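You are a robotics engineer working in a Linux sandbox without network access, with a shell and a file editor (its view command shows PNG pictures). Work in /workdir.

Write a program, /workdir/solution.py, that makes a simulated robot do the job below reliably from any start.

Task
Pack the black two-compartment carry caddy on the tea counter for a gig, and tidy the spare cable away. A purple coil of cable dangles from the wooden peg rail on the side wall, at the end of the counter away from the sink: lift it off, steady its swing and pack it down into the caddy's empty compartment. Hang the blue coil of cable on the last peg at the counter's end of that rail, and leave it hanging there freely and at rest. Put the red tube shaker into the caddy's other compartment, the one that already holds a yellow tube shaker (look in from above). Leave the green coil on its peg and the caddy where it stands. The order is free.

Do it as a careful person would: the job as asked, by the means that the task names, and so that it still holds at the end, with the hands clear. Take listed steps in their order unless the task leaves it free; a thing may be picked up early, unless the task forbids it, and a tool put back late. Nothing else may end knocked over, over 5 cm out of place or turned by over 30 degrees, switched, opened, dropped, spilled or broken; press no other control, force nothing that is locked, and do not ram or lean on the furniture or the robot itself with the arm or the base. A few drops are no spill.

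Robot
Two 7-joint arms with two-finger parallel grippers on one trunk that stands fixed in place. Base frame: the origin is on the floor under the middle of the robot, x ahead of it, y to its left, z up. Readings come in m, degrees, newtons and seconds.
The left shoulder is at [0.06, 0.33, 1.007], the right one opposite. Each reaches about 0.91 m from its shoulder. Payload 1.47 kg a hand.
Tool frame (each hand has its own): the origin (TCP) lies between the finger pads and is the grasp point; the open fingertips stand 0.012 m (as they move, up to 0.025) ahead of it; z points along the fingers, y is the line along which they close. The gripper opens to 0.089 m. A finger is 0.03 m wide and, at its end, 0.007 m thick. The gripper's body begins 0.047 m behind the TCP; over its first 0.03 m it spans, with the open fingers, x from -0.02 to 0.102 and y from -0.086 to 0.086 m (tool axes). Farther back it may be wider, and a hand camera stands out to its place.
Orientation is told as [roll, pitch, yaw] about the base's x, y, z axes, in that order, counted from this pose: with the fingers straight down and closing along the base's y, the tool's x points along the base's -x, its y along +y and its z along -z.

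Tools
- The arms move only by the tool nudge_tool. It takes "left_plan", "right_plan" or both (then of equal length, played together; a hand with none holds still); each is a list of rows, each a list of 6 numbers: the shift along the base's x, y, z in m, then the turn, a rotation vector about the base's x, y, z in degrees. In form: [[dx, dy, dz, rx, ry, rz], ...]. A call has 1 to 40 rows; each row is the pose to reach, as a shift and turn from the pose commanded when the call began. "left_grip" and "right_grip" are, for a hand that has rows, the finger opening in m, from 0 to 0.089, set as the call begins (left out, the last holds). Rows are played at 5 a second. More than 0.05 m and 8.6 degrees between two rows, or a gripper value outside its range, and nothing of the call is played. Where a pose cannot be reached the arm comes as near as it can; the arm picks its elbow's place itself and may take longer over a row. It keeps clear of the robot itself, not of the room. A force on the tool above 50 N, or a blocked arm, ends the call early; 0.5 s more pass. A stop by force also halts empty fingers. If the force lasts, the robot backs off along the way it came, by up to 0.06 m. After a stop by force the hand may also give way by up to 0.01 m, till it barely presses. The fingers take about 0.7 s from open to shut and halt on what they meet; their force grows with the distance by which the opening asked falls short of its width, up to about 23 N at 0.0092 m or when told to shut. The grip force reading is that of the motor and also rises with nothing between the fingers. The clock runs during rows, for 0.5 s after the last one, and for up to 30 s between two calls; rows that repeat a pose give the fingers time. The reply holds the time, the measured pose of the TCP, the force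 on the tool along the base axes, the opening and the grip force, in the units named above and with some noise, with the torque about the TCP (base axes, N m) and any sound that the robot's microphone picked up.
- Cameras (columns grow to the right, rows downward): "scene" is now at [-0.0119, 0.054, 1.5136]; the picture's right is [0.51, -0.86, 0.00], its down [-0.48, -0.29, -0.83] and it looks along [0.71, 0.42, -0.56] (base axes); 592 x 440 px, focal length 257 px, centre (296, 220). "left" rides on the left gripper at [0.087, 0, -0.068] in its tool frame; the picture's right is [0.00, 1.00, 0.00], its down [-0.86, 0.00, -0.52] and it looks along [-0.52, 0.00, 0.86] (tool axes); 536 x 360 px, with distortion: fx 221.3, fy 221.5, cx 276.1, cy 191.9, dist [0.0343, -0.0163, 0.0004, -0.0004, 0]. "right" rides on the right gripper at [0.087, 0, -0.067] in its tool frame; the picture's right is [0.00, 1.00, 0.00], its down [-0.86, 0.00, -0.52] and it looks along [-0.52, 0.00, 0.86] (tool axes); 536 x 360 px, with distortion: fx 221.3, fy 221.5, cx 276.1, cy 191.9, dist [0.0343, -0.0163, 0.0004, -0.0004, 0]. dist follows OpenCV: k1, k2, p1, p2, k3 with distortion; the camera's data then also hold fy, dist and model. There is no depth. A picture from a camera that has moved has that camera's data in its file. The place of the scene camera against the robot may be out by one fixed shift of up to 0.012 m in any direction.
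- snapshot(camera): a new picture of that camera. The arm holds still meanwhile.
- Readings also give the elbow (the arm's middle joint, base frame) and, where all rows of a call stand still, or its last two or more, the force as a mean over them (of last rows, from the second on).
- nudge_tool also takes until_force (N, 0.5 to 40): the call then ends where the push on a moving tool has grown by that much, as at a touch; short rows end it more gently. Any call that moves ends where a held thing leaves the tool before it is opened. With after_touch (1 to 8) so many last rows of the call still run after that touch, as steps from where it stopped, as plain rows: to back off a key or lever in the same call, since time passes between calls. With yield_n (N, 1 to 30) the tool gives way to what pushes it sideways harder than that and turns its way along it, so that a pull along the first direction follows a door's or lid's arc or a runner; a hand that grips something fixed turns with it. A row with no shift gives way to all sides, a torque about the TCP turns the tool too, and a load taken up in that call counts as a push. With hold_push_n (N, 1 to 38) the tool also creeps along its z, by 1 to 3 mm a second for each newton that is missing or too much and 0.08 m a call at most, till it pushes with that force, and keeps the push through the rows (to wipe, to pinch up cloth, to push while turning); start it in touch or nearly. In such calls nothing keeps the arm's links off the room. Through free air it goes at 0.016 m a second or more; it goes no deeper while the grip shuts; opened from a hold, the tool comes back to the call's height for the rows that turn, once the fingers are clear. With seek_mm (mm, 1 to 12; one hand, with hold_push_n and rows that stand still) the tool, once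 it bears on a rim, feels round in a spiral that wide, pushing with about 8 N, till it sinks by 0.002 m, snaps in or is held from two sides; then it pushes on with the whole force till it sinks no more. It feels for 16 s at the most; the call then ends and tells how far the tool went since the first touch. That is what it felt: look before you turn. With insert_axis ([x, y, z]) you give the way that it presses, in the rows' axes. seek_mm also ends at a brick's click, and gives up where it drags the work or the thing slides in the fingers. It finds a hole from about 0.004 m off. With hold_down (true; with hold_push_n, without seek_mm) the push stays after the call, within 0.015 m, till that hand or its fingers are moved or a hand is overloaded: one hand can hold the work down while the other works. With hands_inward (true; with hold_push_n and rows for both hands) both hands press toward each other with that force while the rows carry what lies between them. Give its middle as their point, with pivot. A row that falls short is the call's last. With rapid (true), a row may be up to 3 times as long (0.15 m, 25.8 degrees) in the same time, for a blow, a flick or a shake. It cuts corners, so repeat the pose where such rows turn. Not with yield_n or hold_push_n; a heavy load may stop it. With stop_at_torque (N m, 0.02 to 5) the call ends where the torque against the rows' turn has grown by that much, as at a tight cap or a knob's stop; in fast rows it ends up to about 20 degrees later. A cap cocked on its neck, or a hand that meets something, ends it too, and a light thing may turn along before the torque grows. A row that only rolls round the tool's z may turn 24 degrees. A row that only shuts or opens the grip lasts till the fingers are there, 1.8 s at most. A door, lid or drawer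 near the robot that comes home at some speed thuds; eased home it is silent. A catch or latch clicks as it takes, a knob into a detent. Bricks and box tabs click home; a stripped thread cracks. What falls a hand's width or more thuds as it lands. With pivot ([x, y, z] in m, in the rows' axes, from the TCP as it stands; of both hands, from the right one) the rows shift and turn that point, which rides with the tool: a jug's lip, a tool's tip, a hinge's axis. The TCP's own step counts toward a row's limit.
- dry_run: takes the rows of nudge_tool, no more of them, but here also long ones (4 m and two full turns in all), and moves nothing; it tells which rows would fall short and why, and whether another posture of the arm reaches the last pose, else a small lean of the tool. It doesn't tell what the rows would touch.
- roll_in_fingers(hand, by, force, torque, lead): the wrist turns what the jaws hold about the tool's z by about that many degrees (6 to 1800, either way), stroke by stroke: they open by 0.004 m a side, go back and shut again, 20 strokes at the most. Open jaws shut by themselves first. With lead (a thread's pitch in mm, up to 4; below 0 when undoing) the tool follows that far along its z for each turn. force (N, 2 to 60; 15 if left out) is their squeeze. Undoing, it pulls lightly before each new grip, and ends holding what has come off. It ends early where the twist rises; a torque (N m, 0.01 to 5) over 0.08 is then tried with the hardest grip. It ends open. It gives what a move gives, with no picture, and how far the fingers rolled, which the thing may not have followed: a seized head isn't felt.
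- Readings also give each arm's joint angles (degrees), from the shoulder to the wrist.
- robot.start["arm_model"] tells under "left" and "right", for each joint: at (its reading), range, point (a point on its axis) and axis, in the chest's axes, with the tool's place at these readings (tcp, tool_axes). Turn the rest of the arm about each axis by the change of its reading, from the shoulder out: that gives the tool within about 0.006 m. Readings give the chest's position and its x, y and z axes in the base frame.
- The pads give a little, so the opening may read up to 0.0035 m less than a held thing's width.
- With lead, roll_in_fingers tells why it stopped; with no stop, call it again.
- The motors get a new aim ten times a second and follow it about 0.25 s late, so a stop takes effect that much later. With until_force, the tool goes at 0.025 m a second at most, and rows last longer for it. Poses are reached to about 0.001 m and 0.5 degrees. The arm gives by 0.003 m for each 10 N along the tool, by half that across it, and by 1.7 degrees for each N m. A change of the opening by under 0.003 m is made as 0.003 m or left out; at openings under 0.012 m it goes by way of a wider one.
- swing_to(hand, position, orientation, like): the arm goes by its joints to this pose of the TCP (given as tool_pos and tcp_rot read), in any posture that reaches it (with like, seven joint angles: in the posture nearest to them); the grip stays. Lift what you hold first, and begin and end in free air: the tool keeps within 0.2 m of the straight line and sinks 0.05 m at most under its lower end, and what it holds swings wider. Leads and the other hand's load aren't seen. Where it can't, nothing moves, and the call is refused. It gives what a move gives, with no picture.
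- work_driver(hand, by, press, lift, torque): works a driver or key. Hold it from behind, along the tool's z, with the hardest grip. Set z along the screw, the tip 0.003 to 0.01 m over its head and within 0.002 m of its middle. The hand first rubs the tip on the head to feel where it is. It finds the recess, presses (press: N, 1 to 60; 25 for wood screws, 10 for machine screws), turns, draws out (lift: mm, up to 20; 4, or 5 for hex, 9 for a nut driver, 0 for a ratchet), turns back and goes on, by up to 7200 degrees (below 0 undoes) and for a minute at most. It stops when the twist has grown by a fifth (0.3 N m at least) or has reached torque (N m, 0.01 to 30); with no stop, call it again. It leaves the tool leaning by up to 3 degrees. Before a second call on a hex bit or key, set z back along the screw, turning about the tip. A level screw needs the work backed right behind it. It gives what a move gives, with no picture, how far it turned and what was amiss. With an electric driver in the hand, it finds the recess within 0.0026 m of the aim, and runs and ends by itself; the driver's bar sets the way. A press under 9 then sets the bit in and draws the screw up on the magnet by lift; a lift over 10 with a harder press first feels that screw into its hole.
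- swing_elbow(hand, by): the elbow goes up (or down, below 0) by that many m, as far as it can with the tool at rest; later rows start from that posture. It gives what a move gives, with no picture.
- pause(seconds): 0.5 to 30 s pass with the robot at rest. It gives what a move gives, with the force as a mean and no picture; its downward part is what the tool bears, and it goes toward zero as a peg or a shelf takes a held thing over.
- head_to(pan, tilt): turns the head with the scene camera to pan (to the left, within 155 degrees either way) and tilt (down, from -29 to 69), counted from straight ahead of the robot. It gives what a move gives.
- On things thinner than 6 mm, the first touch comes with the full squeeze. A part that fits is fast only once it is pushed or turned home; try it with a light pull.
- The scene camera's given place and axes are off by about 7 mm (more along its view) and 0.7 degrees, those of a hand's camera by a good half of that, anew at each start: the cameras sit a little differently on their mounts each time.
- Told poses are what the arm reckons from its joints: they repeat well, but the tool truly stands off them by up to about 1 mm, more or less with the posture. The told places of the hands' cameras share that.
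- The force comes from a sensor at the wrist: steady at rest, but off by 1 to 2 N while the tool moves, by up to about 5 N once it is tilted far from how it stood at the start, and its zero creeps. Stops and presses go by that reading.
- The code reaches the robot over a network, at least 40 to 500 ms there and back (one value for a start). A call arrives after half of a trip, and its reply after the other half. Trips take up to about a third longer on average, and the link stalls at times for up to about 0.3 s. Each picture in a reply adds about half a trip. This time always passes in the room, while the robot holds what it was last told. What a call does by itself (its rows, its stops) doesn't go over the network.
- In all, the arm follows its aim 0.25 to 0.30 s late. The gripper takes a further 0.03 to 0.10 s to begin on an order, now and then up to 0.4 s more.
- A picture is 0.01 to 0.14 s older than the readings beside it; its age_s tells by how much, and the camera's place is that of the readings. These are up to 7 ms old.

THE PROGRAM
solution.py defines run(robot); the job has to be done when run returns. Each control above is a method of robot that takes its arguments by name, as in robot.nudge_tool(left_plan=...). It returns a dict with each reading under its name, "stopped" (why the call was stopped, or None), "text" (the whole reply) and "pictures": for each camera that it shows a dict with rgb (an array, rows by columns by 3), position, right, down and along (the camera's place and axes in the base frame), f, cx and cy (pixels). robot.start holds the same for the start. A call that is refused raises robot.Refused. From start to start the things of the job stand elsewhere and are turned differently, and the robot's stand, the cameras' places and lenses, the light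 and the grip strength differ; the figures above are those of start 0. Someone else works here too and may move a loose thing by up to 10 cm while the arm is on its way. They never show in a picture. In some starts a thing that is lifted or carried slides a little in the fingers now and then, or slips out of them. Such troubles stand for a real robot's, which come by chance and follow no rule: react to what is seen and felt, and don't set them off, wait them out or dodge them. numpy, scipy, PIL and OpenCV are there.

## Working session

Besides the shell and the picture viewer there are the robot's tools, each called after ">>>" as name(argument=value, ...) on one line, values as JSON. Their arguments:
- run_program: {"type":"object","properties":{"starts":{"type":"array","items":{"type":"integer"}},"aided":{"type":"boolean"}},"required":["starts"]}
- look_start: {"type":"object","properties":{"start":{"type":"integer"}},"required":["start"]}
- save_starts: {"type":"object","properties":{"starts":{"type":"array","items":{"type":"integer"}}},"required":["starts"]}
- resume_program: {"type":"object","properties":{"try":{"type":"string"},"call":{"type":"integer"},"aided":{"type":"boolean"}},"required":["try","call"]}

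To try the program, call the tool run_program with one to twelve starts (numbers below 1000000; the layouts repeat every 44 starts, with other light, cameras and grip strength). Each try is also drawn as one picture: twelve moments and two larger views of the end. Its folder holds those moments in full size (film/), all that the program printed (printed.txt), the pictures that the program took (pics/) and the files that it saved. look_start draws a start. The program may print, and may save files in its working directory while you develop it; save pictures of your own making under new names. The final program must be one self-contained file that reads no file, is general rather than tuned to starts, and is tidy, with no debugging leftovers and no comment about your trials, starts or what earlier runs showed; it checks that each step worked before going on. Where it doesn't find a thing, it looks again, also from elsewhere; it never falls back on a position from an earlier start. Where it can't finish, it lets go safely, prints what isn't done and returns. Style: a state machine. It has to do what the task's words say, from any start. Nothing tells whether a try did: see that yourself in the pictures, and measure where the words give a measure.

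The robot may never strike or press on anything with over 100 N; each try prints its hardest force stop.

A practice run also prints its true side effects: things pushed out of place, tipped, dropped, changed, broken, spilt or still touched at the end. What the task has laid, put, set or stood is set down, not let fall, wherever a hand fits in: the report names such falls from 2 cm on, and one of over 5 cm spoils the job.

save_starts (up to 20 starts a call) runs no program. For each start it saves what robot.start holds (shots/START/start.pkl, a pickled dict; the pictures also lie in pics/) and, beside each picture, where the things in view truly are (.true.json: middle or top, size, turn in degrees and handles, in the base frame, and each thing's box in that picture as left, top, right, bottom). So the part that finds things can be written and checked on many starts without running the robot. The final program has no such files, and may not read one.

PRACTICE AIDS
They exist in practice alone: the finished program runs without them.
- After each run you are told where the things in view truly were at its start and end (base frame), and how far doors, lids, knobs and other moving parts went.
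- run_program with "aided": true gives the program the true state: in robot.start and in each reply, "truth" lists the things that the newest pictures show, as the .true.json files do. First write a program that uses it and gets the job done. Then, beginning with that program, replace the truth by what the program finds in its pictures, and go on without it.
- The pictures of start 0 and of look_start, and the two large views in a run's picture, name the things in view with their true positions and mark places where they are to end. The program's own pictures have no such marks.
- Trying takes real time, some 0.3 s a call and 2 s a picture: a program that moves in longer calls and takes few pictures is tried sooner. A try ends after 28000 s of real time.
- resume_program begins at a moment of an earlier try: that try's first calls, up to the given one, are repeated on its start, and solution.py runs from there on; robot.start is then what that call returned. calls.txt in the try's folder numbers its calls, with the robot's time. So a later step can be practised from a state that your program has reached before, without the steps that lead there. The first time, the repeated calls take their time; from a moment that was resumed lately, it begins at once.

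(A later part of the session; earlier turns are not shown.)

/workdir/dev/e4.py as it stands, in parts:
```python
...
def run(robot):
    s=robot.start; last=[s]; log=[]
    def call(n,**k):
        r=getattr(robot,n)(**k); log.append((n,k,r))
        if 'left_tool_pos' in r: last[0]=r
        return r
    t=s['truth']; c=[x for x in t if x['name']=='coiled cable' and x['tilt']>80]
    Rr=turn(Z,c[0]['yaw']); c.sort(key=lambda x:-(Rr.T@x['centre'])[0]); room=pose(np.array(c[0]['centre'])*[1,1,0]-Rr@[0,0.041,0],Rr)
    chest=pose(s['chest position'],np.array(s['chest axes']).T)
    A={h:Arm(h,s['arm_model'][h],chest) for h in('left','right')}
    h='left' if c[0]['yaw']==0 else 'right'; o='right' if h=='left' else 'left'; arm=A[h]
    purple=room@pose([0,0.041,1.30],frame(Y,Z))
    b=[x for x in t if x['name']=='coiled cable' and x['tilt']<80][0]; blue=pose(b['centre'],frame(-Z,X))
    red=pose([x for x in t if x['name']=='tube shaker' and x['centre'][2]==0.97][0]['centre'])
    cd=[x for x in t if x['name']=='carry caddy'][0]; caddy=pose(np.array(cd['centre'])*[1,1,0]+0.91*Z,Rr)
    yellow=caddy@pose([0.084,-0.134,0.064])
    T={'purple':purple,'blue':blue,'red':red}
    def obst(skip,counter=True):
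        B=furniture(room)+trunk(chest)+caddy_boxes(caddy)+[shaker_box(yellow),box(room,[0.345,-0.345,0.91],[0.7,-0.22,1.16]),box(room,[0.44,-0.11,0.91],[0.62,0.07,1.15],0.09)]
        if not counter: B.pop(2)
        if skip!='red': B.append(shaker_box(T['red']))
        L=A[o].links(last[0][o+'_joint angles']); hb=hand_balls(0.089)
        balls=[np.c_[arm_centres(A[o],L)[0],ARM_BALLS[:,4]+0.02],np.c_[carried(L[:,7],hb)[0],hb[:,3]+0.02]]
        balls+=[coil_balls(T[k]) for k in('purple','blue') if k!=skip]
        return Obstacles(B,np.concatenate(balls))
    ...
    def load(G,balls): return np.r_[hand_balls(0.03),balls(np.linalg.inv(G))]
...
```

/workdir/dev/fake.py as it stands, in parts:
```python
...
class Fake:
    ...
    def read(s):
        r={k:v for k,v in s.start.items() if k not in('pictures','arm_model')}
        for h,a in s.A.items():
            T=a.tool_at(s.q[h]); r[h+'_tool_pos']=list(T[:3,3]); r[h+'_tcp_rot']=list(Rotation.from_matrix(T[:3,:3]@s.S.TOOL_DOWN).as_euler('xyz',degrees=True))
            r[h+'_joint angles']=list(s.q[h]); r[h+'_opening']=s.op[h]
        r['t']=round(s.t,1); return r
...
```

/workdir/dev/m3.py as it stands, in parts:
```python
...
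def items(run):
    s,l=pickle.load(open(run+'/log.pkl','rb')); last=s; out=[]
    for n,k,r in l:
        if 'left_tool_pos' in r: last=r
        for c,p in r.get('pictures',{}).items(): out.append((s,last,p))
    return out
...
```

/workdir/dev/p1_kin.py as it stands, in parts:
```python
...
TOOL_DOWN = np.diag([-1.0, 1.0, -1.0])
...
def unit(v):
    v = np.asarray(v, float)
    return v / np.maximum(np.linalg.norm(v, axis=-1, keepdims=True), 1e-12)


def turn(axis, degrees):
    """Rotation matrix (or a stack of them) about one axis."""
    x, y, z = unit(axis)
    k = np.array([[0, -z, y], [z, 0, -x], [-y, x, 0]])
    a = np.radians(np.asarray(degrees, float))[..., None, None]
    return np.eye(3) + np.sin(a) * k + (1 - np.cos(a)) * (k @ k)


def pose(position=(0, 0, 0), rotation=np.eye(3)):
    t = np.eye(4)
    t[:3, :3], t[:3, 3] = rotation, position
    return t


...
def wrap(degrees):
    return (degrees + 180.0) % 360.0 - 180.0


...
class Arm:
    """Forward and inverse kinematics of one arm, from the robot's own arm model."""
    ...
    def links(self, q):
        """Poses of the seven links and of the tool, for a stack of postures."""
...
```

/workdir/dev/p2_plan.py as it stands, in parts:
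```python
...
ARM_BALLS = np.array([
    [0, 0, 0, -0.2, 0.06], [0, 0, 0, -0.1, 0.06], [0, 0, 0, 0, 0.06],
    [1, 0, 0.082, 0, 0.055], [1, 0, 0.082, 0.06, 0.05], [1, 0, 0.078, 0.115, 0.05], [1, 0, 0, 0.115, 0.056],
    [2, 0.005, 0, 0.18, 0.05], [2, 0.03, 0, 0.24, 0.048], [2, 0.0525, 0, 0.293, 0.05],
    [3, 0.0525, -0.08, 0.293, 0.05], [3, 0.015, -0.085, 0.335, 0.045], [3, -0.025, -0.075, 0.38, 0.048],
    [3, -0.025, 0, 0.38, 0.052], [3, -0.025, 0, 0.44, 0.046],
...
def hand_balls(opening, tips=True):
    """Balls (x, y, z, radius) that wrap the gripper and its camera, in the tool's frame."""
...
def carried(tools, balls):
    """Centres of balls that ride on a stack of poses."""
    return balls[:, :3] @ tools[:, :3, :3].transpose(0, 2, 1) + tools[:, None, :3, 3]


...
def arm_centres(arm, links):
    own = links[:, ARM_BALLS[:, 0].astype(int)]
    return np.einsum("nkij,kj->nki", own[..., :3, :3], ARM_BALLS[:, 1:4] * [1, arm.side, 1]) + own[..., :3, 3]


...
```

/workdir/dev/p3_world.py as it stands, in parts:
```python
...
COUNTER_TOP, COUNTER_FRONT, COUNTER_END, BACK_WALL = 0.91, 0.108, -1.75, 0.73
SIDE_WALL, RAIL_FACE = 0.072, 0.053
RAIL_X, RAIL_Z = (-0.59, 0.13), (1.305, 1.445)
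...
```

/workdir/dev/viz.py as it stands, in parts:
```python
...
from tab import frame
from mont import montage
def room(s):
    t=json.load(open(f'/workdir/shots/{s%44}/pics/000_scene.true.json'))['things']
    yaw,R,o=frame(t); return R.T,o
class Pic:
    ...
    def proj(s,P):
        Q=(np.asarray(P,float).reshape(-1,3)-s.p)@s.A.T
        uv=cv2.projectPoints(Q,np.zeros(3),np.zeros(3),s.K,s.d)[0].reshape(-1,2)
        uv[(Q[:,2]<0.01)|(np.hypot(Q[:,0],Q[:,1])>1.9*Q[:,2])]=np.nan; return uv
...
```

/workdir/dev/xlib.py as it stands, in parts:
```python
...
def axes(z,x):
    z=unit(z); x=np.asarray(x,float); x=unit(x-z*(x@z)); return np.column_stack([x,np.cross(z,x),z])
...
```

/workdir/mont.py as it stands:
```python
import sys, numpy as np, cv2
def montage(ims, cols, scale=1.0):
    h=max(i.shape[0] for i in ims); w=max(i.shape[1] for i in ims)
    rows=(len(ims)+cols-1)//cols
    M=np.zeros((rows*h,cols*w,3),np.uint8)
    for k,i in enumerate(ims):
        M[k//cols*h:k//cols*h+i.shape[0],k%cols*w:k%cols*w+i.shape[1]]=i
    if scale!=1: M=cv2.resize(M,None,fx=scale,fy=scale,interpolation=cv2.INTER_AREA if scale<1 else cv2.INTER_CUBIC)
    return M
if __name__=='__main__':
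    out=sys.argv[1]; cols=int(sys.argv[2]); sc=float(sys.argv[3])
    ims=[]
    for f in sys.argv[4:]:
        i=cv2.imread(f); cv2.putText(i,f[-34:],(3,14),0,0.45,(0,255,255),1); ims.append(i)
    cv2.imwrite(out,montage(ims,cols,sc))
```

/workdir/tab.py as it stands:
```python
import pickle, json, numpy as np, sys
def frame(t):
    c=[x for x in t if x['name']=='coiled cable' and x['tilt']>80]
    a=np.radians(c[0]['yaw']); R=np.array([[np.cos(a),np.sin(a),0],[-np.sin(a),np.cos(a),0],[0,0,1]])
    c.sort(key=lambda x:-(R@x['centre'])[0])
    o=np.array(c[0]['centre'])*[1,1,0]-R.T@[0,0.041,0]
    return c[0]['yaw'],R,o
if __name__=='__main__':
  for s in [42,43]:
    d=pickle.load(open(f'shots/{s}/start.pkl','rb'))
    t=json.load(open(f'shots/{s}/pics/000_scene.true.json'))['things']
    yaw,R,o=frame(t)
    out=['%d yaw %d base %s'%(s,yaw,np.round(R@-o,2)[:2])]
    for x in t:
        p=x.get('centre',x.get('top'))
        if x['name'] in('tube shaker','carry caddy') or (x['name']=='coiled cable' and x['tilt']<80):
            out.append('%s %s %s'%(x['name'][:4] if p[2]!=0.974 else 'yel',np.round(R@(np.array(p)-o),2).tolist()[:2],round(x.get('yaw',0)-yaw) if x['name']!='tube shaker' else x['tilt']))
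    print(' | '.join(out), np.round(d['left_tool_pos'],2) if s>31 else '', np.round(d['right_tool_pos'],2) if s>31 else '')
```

View /tmp/m.png

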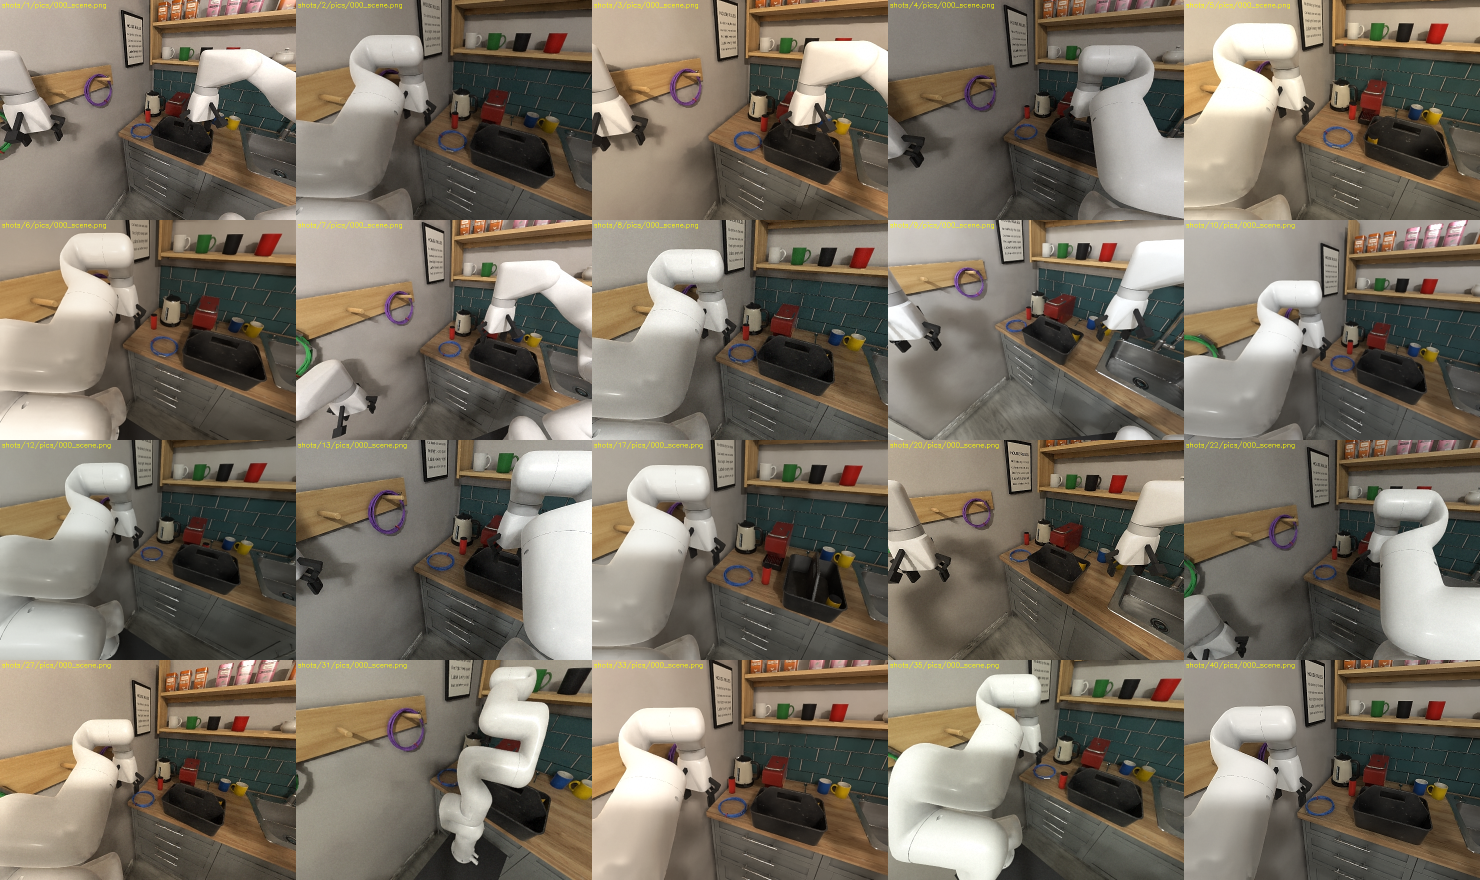

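```bash
cd /workdir/dev; cat > p4_see.py <<'E'


# ------------------------------------------------------------------ seeing

def ramp(value, none, full):
    return np.clip((value - none) / (full - none), 0, 1)


def balanced(rgb):
    """Hue (degrees), saturation and brightness of a picture whose colour cast has been taken out."""
    rgb = cv2.GaussianBlur(rgb.astype(np.float32), (0, 0), 0.6) + 3
    sample = rgb[::3, ::3].reshape(-1, 3)
    sample = np.log(sample[(sample.min(axis=1) > 25) & (sample.max(axis=1) < 245)])
    tints, cast = sample - sample.mean(axis=1, keepdims=True), np.zeros(3, np.float32)
    for radius in (0.25, 0.18, 0.12):
        grey = tints[np.linalg.norm(tints - cast, axis=1) < radius]
        if len(grey) > 300:
            cast = np.median(grey, axis=0)
    return cv2.split(cv2.cvtColor(rgb * np.exp(-cast), cv2.COLOR_RGB2HSV))
E
cat p1_kin.py p2_plan.py p3_world.py p4_see.py > lib.py
cat > c1.py <<'E'
from lib import *
import pickle,json,sys
from viz import Pic,room
import matplotlib; matplotlib.use('Agg'); import matplotlib.pyplot as plt
D={}
rng=np.random.default_rng(0)
for s in [x for x in range(44) if x!=41]:
    st=pickle.load(open(f'../shots/{s}/start.pkl','rb')); chest=pose(st['chest position'],np.array(st['chest axes']).T)
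    R,o=room(s); T=json.load(open(f'../shots/{s}/pics/000_scene.true.json'))['things']
    B=[]
    for h in('left','right'):
        a=Arm(h,st['arm_model'][h],chest); L=a.links(st[h+'_joint angles']); hb=hand_balls(0.089)
        B+=[np.c_[arm_centres(a,L)[0],ARM_BALLS[:,4]],np.c_[carried(L[:,7],hb)[0],hb[:,3]]]
    B=np.concatenate(B); B[:,:3]=(B[:,:3]-o)@R
    for cam in('scene','left','right'):
        p=Pic(f'../shots/{s}/pics/000_{cam}.png',s); H,S,V=balanced(p.im[...,::-1])
        def add(n,P):
            P=np.array(P); d=unit(P-p.p); c=B[:,:3]-p.p; al=d@c.T; hid=((np.sum(c*c,1)-al**2<(B[:,3]+0.015)**2)&(al>0.03)).any(1)
            uv=p.proj(P); ok=np.isfinite(uv).all(1)&~hid; uv=np.round(uv[ok]).astype(int); uv=uv[(uv[:,0]>=0)&(uv[:,1]>=0)&(uv[:,0]<H.shape[1])&(uv[:,1]<H.shape[0])]
            D.setdefault(n,[]).append(np.c_[H[uv[:,1],uv[:,0]],S[uv[:,1],uv[:,0]],V[uv[:,1],uv[:,0]]])
        U=lambda lo,hi,n=60:rng.uniform(lo,hi,(n,3))
        add('counter',U([0.12,-0.85,0.91],[0.5,0.05,0.91])); add('rail',U([-0.35,0.053,1.32],[-0.1,0.053,1.43])); add('wall',U([-0.5,0.072,0.6],[0.05,0.072,1.15]))
        add('tiles',U([0.73,-1.2,1.1],[0.73,-0.5,1.3])); add('front',U([0.12,-1,0.3],[0.12,0,0.8])); add('machine',U([0.45,-0.35,1.05],[0.5,-0.3,1.1]))
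        add('kettle',U([0.49,-0.08,0.97],[0.53,-0.02,1.05]))
        for t in T:
            c=(np.array(t.get('centre',[0,0,0]))-o)@R
            if t['name']=='carry caddy': add('caddy',c+U([-0.1,-0.1,-0.08],[0.1,0.1,0]))
            if t['name']=='tube shaker': add('red' if t['centre'][2]==0.97 else 'yellow',c+U([-0.01,-0.01,-0.02],[0.01,0.01,0.04]))
            if t['name']=='coiled cable':
                a=rng.uniform(0,7,200)
                if t['tilt']<10: add('blue',c+0.087*np.c_[np.cos(a),np.sin(a),0*a])
                elif c[0]>-0.1: add('purple',c+0.087*np.c_[np.cos(a),0*a,np.sin(a)])
fig,ax=plt.subplots(4,6,figsize=(16,9)); ax=ax.ravel()
for i,(n,v) in enumerate(D.items()):
    v=np.concatenate(v); ax[2*i].plot((v[:,0]+30)%360-30,v[:,1],'.',ms=1); ax[2*i].set(title=n,xlim=(-30,330),ylim=(0,1)); ax[2*i].grid()
    ax[2*i+1].plot(v[:,2],v[:,1],'.',ms=1); ax[2*i+1].set(xlim=(0,270),ylim=(0,1)); ax[2*i+1].grid()
plt.tight_layout(); plt.savefig('/tmp/m.png',dpi=90)
E
python3 c1.py
```

```text
Traceback (most recent call last):
  File "/workdir/dev/c1.py", line 4, in <module>
    import matplotlib; matplotlib.use('Agg'); import matplotlib.pyplot as plt
    ^^^^^^^^^^^^^^^^^
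ModuleNotFoundError: No module named 'matplotlib'
```

View /tmp/m.png

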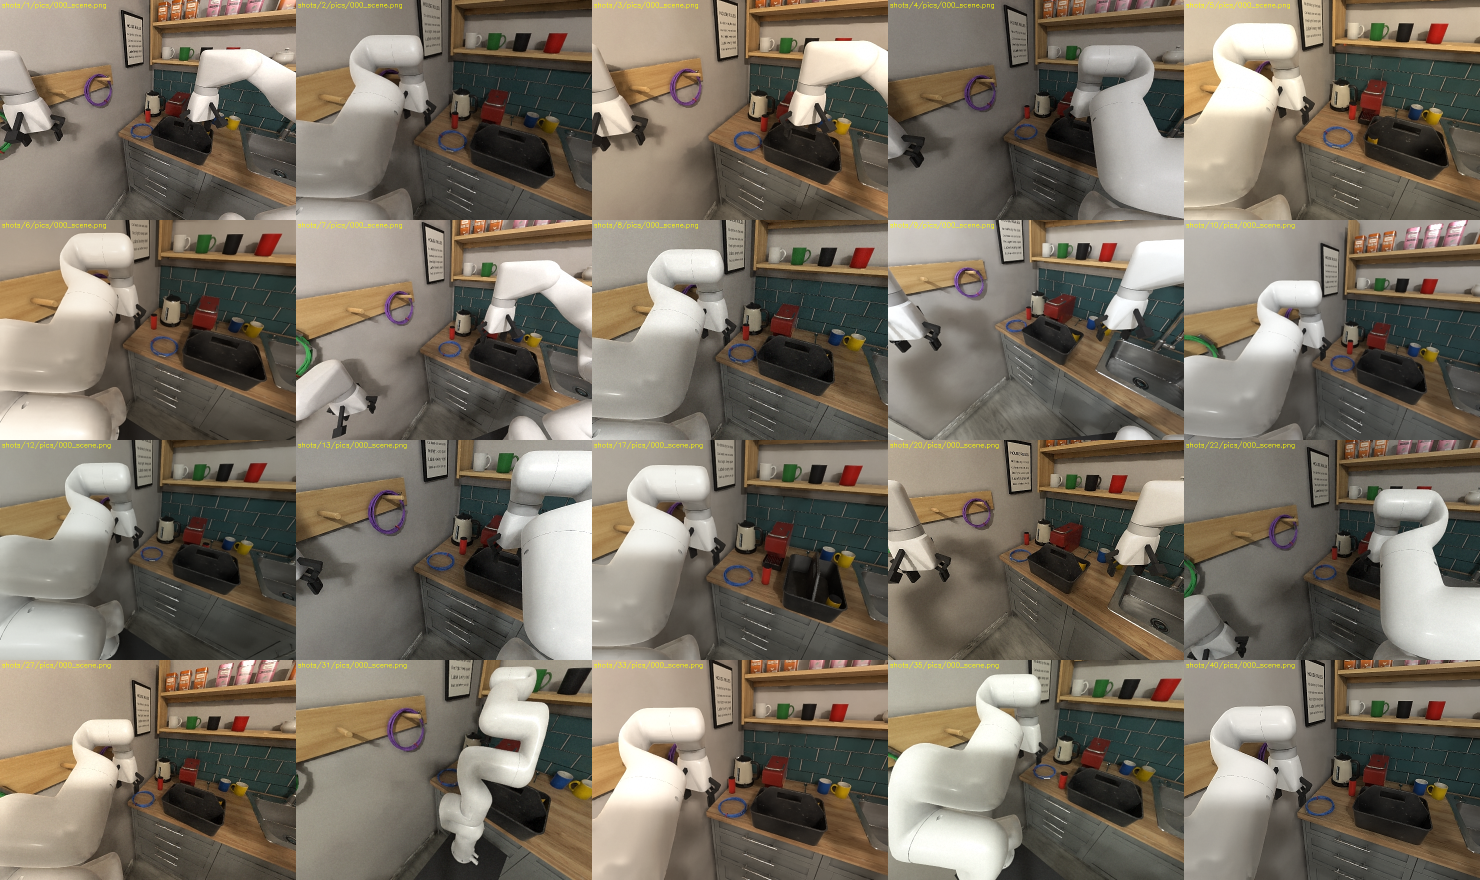

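```bash
cd /workdir/dev; python3 - <<'E'
s=open('c1.py').read()
s=s.replace("import matplotlib; matplotlib.use('Agg'); import matplotlib.pyplot as plt\n","from mont import montage\n")
s=s[:s.index('fig,ax')]+'''
ims=[]
for n,v in D.items():
    v=np.concatenate(v); im=np.full((160,500,3),255,np.uint8)
    for g in range(0,361,30): cv2.line(im,(g,0),(g,150),(220,220,220)); cv2.putText(im,str(g-30),(g-6,159),0,0.3,0)
    for g in range(0,151,30): cv2.line(im,(0,g),(500,g),(220,220,220))
    for g in range(0,256,50): cv2.line(im,(365+g//2,0),(365+g//2,150),(220,200,220))
    y=(150*(1-v[:,1])).astype(int); im[y,((v[:,0]+30)%360).astype(int)]=(200,0,0); im[y,np.minimum(365+(v[:,2]/2).astype(int),499)]=(0,0,200); cv2.putText(im,n,(140,12),0,0.45,0); ims.append(im)
cv2.imwrite('/tmp/m2.png',montage(ims,3))
'''
open('c1.py','w').write(s)
E
python3 c1.py
```

```text
(no output)
```

View /tmp/m2.png

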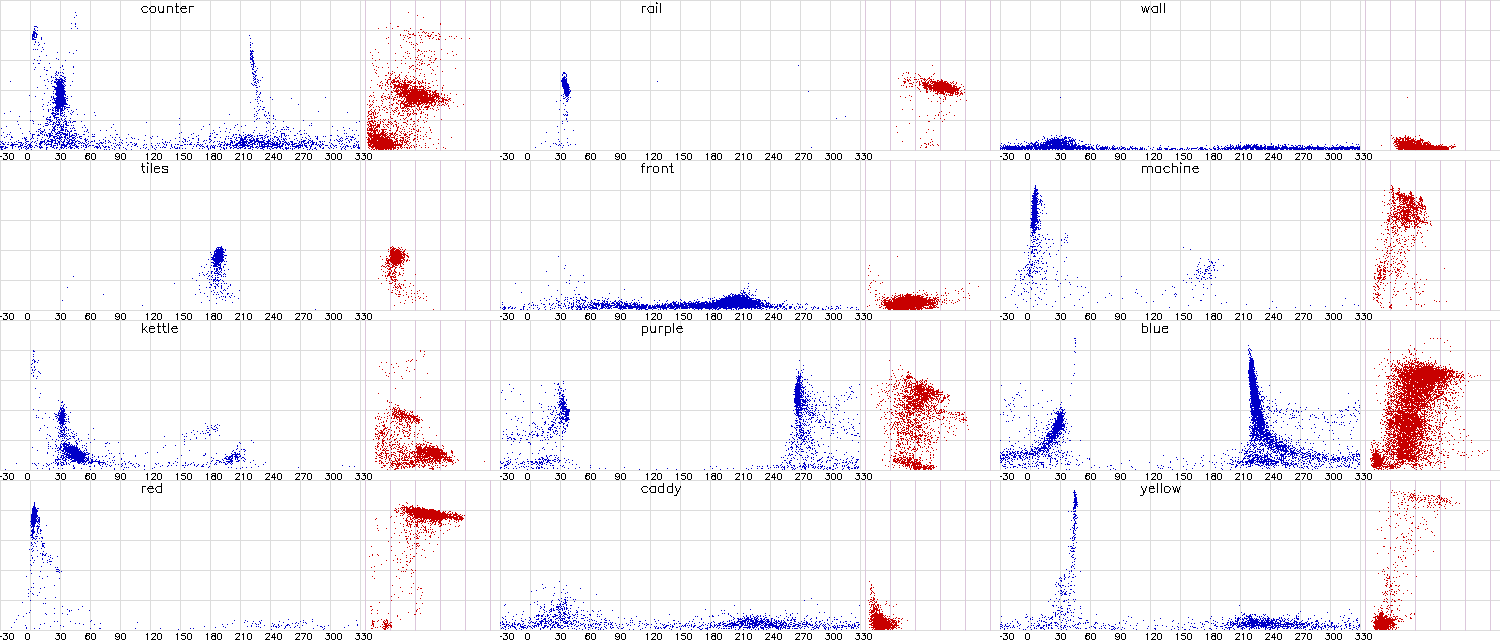

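```bash
cd /workdir/dev; cat > p4_see.py <<'E'


# ------------------------------------------------------------------ seeing

def ramp(value, none, full):
    return np.clip((value - none) / (full - none), 0, 1)


def balanced(rgb):
    """Hue (degrees), saturation and brightness of a picture whose colour cast has been taken out."""
    rgb = cv2.GaussianBlur(rgb.astype(np.float32), (0, 0), 0.6) + 3
    sample = rgb[::3, ::3].reshape(-1, 3)
    sample = np.log(sample[(sample.min(axis=1) > 25) & (sample.max(axis=1) < 245)])
    tints, cast = sample - sample.mean(axis=1, keepdims=True), np.zeros(3, np.float32)
    for radius in (0.25, 0.18, 0.12):
        grey = tints[np.linalg.norm(tints - cast, axis=1) < radius]
        if len(grey) > 300:
            cast = np.median(grey, axis=0)
    return cv2.split(cv2.cvtColor(rgb * np.exp(-cast), cv2.COLOR_RGB2HSV))


def evidence(rgb):
    """For each surface, how much each pixel speaks for it (up to 1) or against it (down to -1)."""
    hue, saturation, value = balanced(rgb)

    def tint(middle, width, least):
        return (ramp(np.abs(wrap(hue - middle)), width + 4, width - 2) * ramp(saturation, least - 0.05, least + 0.05)
                * ramp(saturation * value, 3, 8))

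    def strands(mask):
        return cv2.morphologyEx(mask, cv2.MORPH_CLOSE, cv2.getStructuringElement(cv2.MORPH_ELLIPSE, (5, 5)))

    yellow = tint(47, 7, 0.55)
    wood, teal, red = tint(31, 12, 0.2) * (1 - yellow), tint(187, 15, 0.17), tint(2, 11, 0.48)
    purple, blue = strands(tint(272, 20, 0.22)), strands(tint(223, 17, 0.22))
    plain = np.clip(1 - wood - teal - red - yellow - purple - blue, 0, 1)
    level = np.clip(np.percentile(value, 90), 110, 190)
    black = plain * ramp(value / level, 0.42, 0.26)
    grey = plain - black
    cream = grey * tint(47, 14, 0.08) * ramp(value / level, 0.5, 0.7)
    maps = {"wood": wood - grey - teal, "teal": teal - grey - wood,
            "caddy": black - grey - wood - teal - red, "cap": 0.5 * black - wood - teal - red - 0.3 * grey,
            "cream": cream - wood - teal - red - 0.4 * (grey - cream)}
    for name, mask in (("red", red), ("yellow", yellow), ("purple", purple), ("blue", blue)):
        maps[name] = 2 * mask - 1 + 0.8 * black
    return maps


class View:
    """One picture: where it was taken from, and what its pixels show where the robot doesn't hide them."""

    def __init__(self, camera, picture, robot_balls):
        self.trust = 0.3 if camera == "scene" else 1.0
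        self.position = np.array(picture["position"], float)
        self.axes = np.array([picture["right"], picture["down"], picture["along"]], float)
        self.lens = np.array([[picture["f"], 0, picture["cx"]], [0, picture.get("fy", picture["f"]), picture["cy"]], [0, 0, 1]])
        rgb = np.asarray(picture["rgb"], np.uint8)
        self.size = rgb.shape[1::-1]
        source = cv2.initUndistortRectifyMap(self.lens, np.array(picture.get("dist", [0.0] * 5), float), None,
                                             self.lens, self.size, cv2.CV_32FC1)
        inside = cv2.remap(np.ones(rgb.shape[:2], np.float32), *source, cv2.INTER_LINEAR)
        self.free = inside * (1 - self.covered(robot_balls))
        self.maps = evidence(cv2.remap(rgb, *source, cv2.INTER_LINEAR, borderMode=cv2.BORDER_REPLICATE))
        self.cache = {}

    def rays(self, u, v):
        return unit(np.stack([u, v, np.ones_like(u)], axis=-1) @ np.linalg.inv(self.lens).T @ self.axes)

    def covered(self, balls):
        """The pixels that lie on some of the balls."""
        small = np.array(self.size) // 4
        rays = self.rays(*np.meshgrid(*[(np.arange(n) + 0.5) * full / n - 0.5 for n, full in zip(small, self.size)]))
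        towards = balls[:, :3] - self.position
        distance = np.linalg.norm(towards, axis=1)
        apart = distance > balls[:, 3] + 0.015
        cosines = np.sqrt(1 - (balls[apart, 3] / distance[apart]) ** 2)
        hit = (rays.astype(np.float32) @ unit(towards[apart]).T.astype(np.float32) > cosines).any(axis=2)
        return cv2.resize(hit.astype(np.float32), self.size)

    def blurred(self, surface, pixels):
        """The evidence for a surface (None: whether anything can be seen), blurred by about so many pixels."""
        level = int(np.clip(np.round(2 * np.log2(max(pixels, 0.5))), -1, 9))
        if (surface, level) not in self.cache:
            image = self.free * (1 if surface is None else self.maps[surface])
            self.cache[surface, level] = cv2.GaussianBlur(image.astype(np.float32), (0, 0), 2 ** (level / 2),
                                                          borderType=cv2.BORDER_CONSTANT)
        return self.cache[surface, level]

    def weigh(self, shape, poses, blur=0.0, seen=False):
        """For each pose, the evidence summed over the solid angle of the shape; or the solid angle that is in sight."""
        relative = poses[:, :3, 3] - self.position
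        matrix = (self.axes @ poses[:, :3, :3]).astype(np.float32)
        offset = (relative @ self.axes.T).astype(np.float32)[:, :, None]
        eye = -np.einsum("ni,nij->nj", relative, poses[:, :3, :3]).astype(np.float32)
        distance = max(np.median(np.linalg.norm(relative + shape.middle @ poses[:, :3, :3].transpose(0, 2, 1), axis=1)), 0.1)
        pixels = self.lens[0, 0] * max(blur, 0.45 * shape.spacing) / distance
        (fx, _, cx), (_, fy, cy), _ = self.lens.astype(np.float32)
        total = np.zeros(len(poses))
        for surface, points, areas in shape.parts:
            x, y, z = (matrix @ points + offset).transpose(1, 0, 2)
            angle = np.maximum(eye @ areas - np.sum(points * areas, axis=0), 0) * (z > 0.02)
            z = np.maximum(z, 0.02)
            square = x * x + y * y + z * z
            angle /= square * np.sqrt(square)
            image = self.blurred(None if seen else surface, pixels)
            total += np.sum(angle * cv2.remap(image, fx * x / z + cx, fy * y / z + cy, cv2.INTER_LINEAR), axis=1)
        return total * distance


def climb(score, start, spread, rounds=14, width=48):
    """The parameters near start that score best, by an evolution strategy; and their score."""
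    random = np.random.default_rng(1)
    mean, scatter = np.array(start, float), np.diag(np.square(spread))
    weights = np.log(width / 4 + 0.5) - np.log(np.arange(1, width // 4 + 1))
    weights /= weights.sum()
    for _ in range(rounds):
        steps = random.multivariate_normal(np.zeros(len(mean)), scatter, width, method="eigh")
        best = steps[np.argsort(-score(mean + steps))[:len(weights)]]
        mean, scatter = mean + weights @ best, 0.35 * scatter + 0.65 * best.T @ (weights[:, None] * best)
    return mean, score(mean[None])[0]


def peaks(trials, values, count, apart):
    """The best trials that differ from each other by more than apart in some parameter."""
    chosen = []
    for i in np.argsort(-values)[:400]:
        if len(chosen) < count and all((np.abs(trials[i] - c) > apart).any() for c in chosen):
            chosen.append(trials[i])
    return chosen


def grid(*ranges):
    return np.stack(np.meshgrid(*[np.arange(*r) for r in ranges], indexing="ij"), axis=-1).reshape(-1, len(ranges))


def room_agreement(samples, stands):
    """How well sampled pixels agree with the room if the robot stands in it at x, y, turned by some degrees."""
    stands = stands.astype(np.float32)
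    c, s = np.cos(np.radians(stands[:, 2:])), np.sin(np.radians(stands[:, 2:]))
    total = 0
    for (px, py, oz), (rx, ry, dz), wood, teal in samples:
        ox, oy = stands[:, :1] + c * px - s * py, stands[:, 1:2] + s * px + c * py
        dx, dy = c * rx - s * ry, s * rx + c * ry
        t = (RAIL_FACE - oy) / np.maximum(dy, 1e-4)
        x, z = ox + t * dx, oz + t * dz
        rail = (x > RAIL_X[0]) & (x < RAIL_X[1]) & (z > RAIL_Z[0]) & (z < RAIL_Z[1])
        top, under = ((level - oz) / np.minimum(dz, -1e-4) for level in (COUNTER_TOP, COUNTER_TOP - COUNTER_THICK))
        front = (COUNTER_FRONT - ox) / np.maximum(dx, 1e-4)
        t = np.where(ox + top * dx > COUNTER_FRONT, top, front)
        y = oy + t * dy
        counter = (t >= top) & (t < under) & (ox + t * dx < BACK_WALL) & (y < SIDE_WALL) & (y > COUNTER_END)
        t = (BACK_WALL - ox) / np.maximum(dx, 1e-4)
        y, z = oy + t * dy, oz + t * dz
        tiles = (y < SIDE_WALL) & (y > COUNTER_END) & (z > COUNTER_TOP) & (z < TILES_TOP)
        total = total + (rail | counter) @ wood + tiles @ teal
    return total


def room_samples(views, count, borders):
    """Rays of pixels with their evidence for wood and tiles: from all over the pictures, or from near colour borders."""
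    random, samples = np.random.default_rng(2), []
    for view in views:
        wood, teal = view.blurred("wood", 0.7), view.blurred("teal", 0.7)
        chance = view.free.astype(float) + 1e-9
        if borders:
            edges = np.abs(wood - view.blurred("wood", 8)) + np.abs(teal - view.blurred("teal", 8))
            chance *= 0.03 + (cv2.GaussianBlur(edges, (0, 0), 3) > 0.15)
        v, u = np.unravel_index(random.choice(chance.size, count, p=chance.ravel() / chance.sum()), chance.shape)
        weight = (view.trust if borders else 1) * chance.mean() / np.maximum(chance[v, u], 0.03) / count
        samples.append((view.position.astype(np.float32), view.rays(u, v).T.astype(np.float32),
                        (weight * wood[v, u]).astype(np.float32), (weight * teal[v, u]).astype(np.float32)))
    return samples


def find_room(views, near=None):
    """The room's pose, and which share of the wood and tiles in the pictures it accounts for."""
    samples = room_samples(views, 900, False)
    if near is None:
        stands = grid((-1.0, 0.01, 0.125), (-1.45, -0.19, 0.125), (-180, 180, 15))
        values = np.concatenate([room_agreement(samples, part) for part in np.array_split(stands, 8)])
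        stand = max((climb(lambda p: room_agreement(samples, p), start, [0.06, 0.06, 6], 10)
                     for start in peaks(stands, values, 5, [0.2, 0.2, 20])), key=lambda found: found[1])[0]
    else:
        inverse = np.linalg.inv(near)
        stand = [inverse[0, 3], inverse[1, 3], np.degrees(np.arctan2(inverse[1, 0], inverse[0, 0]))]
    fine = room_samples(views, 5000, True)
    stand = climb(lambda p: room_agreement(fine, p), stand, [0.015, 0.015, 1.2])[0]
    coloured = sum(np.maximum(wood, 0).sum() + np.maximum(teal, 0).sum() for _, _, wood, teal in samples)
    share = room_agreement(samples, stand[None])[0] / max(coloured, 0.05)
    return np.linalg.inv(pose([stand[0], stand[1], 0], turn(Z, stand[2]))), share
E
sed -i 's/^SIDE_WALL, RAIL_FACE = 0.072, 0.053/COUNTER_THICK, TILES_TOP = 0.04, 1.35\nSIDE_WALL, RAIL_FACE = 0.072, 0.053/' p3_world.py
cat > dl.py <<'E'
from lib import *
import lib,pickle,json,sys,time
from viz import room as true_room_
from mont import montage
ALL=[x for x in range(44) if x!=41]
def true_room(s):
    R,o=true_room_(s); return pose(o,R)
def robot_balls(st,r):
    chest=pose(st['chest position'],np.array(st['chest axes']).T); B=[]
    for h in('left','right'):
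        a=Arm(h,st['arm_model'][h],chest); L=a.links(r[h+'_joint angles']); hb=hand_balls(r[h+'_opening'])
        T=pose(r[h+'_tool_pos'],Rotation.from_euler('xyz',r[h+'_tcp_rot'],degrees=True).as_matrix()@TOOL_DOWN)
        B+=[np.c_[arm_centres(a,L)[0],ARM_BALLS[:,4]+0.012],np.c_[carried(T[None],hb)[0],hb[:,3]+0.004]]
    return np.concatenate(B)
def start_views(s,cams=('scene','left','right')):
    st=pickle.load(open(f'/workdir/shots/{s}/start.pkl','rb')); B=robot_balls(st,st)
    V=[View(c,st['pictures'][c],B) for c in cams]
    for v,c in zip(V,cams): v.rgb=st['pictures'][c]['rgb']
    return V
def err(T,E):
    d=np.linalg.inv(T)@E; return np.r_[d[:3,3]*1000,np.degrees(np.arctan2(d[1,0],d[0,0]))]
E
cat > c2.py <<'E'
from dl import *
E=[]
for s in ALL:
    t0=time.time(); V=start_views(s); t1=time.time(); r,q=find_room(V[:1]); t2=time.time(); r3,q3=find_room(V)
    E.append(np.r_[err(true_room(s),r)[[0,1,3]],q,err(true_room(s),r3)[[0,1,3]],q3]); print(s,np.round(E[-1],1).tolist(),round(t1-t0,1),round(t2-t1,1))
print(np.median(E,0).round(2),np.std(E,0).round(2))
E
cat p1_kin.py p2_plan.py p3_world.py p4_see.py > lib.py; python3 c2.py
```

```text
0 [8.9, -110.9, -0.5, 0.7, 1.9, -9.0, -0.6, 0.4] 0.5 0.5
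1 [7.5, -1.5, 0.1, 0.4, -0.9, -7.8, 0.5, 0.6] 0.3 0.5
2 [10.2, -0.0, 0.6, 0.6, 2.0, -10.4, 0.0, 0.4] 0.4 0.5
3 [14.9, 6.6, -0.3, 0.5, -5.8, -15.4, 0.4, 0.5] 0.3 0.4
4 [1.3, -1.7, 0.4, 0.5, 0.1, -16.9, 0.2, 0.7] 0.4 0.6
5 [16.9, 2.9, -0.8, 0.5, -3.6, -13.7, 0.3, 0.4] 0.3 0.4
6 [13.5, -30.8, -0.4, 0.6, -3.6, -13.8, 0.3, 0.3] 0.4 0.6
7 [33.9, 20.0, -0.4, 0.5, 59.6, -19.4, -1.2, 0.3] 0.4 0.6
8 [21.5, -25.9, -0.3, 0.7, 3.9, -6.7, 0.0, 0.4] 0.4 0.5
9 [-14.7, 11.1, 0.7, 0.4, -75.3, -1458.9, -93.1, 0.1] 0.4 0.6
10 [-5.2, -62.7, -0.4, 0.4, -9.4, -27.5, 0.5, 0.3] 0.4 0.5
11 [-10.5, -31.1, 0.0, 0.5, 0.0, -17.8, 0.0, 0.3] 0.4 0.5
12 [5.0, -70.3, 1.3, 0.7, 2.7, -6.7, 0.0, 0.4] 0.4 0.6
13 [-10.2, 10.2, -0.2, 0.7, -6.7, -32.4, 0.5, 0.8] 0.4 0.6
14 [-3.2, -100.3, 1.2, 0.6, 5.0, -18.6, -0.1, 0.5] 0.4 0.5
15 [4.5, -84.8, 0.9, 0.4, -0.5, -14.6, 0.1, 0.3] 0.3 0.5
16 [7.5, -2.8, -1.2, 0.6, 10.1, -19.7, -0.5, 0.8] 0.4 0.6
17 [2.7, -2.8, -0.3, 0.6, -7.3, -18.8, 0.4, 0.5] 0.4 0.5
18 [16.5, 1.1, -0.4, 0.7, 3.4, -10.1, -0.2, 0.8] 0.3 0.4
19 [-6.8, 16.0, 0.3, 0.6, 5.1, -5.3, 0.0, 0.6] 0.4 0.5
20 [26.3, -0.3, -0.5, 0.4, 28.8, 951.3, -1.2, 0.2] 0.3 0.4
21 [-4.5, -69.8, 1.3, 0.7, 3.3, -15.1, -0.4, 0.5] 0.3 0.4
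22 [6.9, 3.3, -4.5, 0.5, 0.9, -13.1, -0.5, 0.7] 0.4 0.4
23 [-12.9, -10.6, 0.5, 0.6, -1.2, -27.2, 0.2, 0.7] 0.4 0.5
24 [-6.5, -25.9, 0.5, 0.6, -3.7, -7.4, 0.6, 0.7] 0.3 0.4
25 [-0.8, -22.9, 0.1, 0.5, 5.2, -7.9, -0.8, 0.4] 0.3 0.5
26 [3.6, -22.7, 0.2, 0.6, -1.2, -14.7, -0.1, 0.4] 0.3 0.5
27 [-0.8, -68.3, 0.9, 0.4, -2.4, -15.2, 0.1, 0.4] 0.3 0.4
28 [-17.4, -34.0, 2.1, 0.6, 3.5, -30.7, 3.3, 0.6] 0.3 0.4
29 [-31.1, -18.1, -0.5, 0.6, 1.8, -17.4, -0.1, 0.5] 0.4 0.5
30 [-15.0, -51.3, 1.4, 0.5, -4.3, -11.8, 0.3, 0.3] 0.3 0.5
31 [31.9, 44.5, -0.8, 0.9, 6.3, 9.8, -1.6, 0.7] 0.2 0.4
32 [21.3, 33.6, -0.5, 0.5, 1.8, -7.3, -0.3, 0.2] 0.3 0.5
33 [-10.0, -28.2, -0.1, 0.6, 1.9, -9.0, -0.1, 0.4] 0.3 0.5
34 [8.3, -4.1, 0.0, 0.5, 1.4, -10.3, -0.6, 0.4] 0.4 0.5
35 [7.8, -38.5, -0.2, 0.6, 4.0, -14.7, -0.1, 0.3] 0.4 0.6
36 [-4.7, -14.4, 0.5, 0.6, 3.5, -17.8, -0.4, 0.6] 0.4 0.6
37 [3.7, -7.7, -0.0, 0.7, -5.6, -40.9, 0.3, 0.7] 0.4 0.6
38 [-7.6, -31.3, 0.9, 0.5, -5.3, -5.3, 0.3, 0.4] 0.4 0.5
39 [19.8, -9.5, -1.1, 0.8, 15.7, -30.5, -0.8, 0.8] 0.2 0.5
40 [1.9, -5.8, -0.2, 0.6, 2.0, -12.7, -0.0, 0.6] 0.3 0.4
42 [-12.4, -21.6, -0.1, 0.6, 4.8, -8.8, -0.4, 0.5] 0.4 0.5
43 [-15.8, -19.0, 1.1, 0.5, 7.6, -28.0, -0.6, 0.7] 0.4 0.4
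[  2.72 -14.45  -0.04   0.59   1.82 -14.58  -0.03   0.46] [1.3850e+01 3.3070e+01 9.9000e-01 1.1000e-01 1.5990e+01 2.6486e+02
 1.4050e+01 1.7000e-01]
```

```bash
cd /workdir/dev; cat >> dl.py <<'E'
def mismatch(v,room):
    W,H=v.size; u,w=np.meshgrid(np.arange(W,dtype=float),np.arange(H,dtype=float)); rays=v.rays(u,w).reshape(-1,3)
    inv=np.linalg.inv(room); st=np.array([[inv[0,3],inv[1,3],np.degrees(np.arctan2(inv[1,0],inv[0,0]))]])
    class Pick:
        __array_ufunc__=None
        def __init__(s,k): s.k=k
        def __rmatmul__(s,o): return o*s.k
    lab=room_agreement([(v.position,rays.T,Pick(1),Pick(2))],st).reshape(H,W)
    im=cv2.undistort(v.rgb,v.lens,np.array([0.0343,-0.0163,0,0,0])*(v.trust==1))[...,::-1].copy(); im=(255*(im/255)**0.7).astype(np.uint8)
    wood,teal=v.maps['wood']*v.free,v.maps['teal']*v.free
    im[((lab==1)&(wood<-0.3))|((lab==2)&(teal<-0.3))]=(255,0,255); im[((lab!=1)&(wood>0.3))|((lab!=2)&(teal>0.3))]=(0,255,0)
    im[v.free<0.5]//=3
    return im
E
cat > c3.py <<'E'
from dl import *
ims=[]
for s,cams in ((0,('scene','right')),(9,('scene','right')),(14,('scene','left')),(13,('scene','right')),(37,('right',))):
    for v in start_views(s,cams): ims.append(mismatch(v,true_room(s)))
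cv2.imwrite('/tmp/m.png',montage(ims,3,0.85))
E
python3 c3.py
```

```text
(no output)
```

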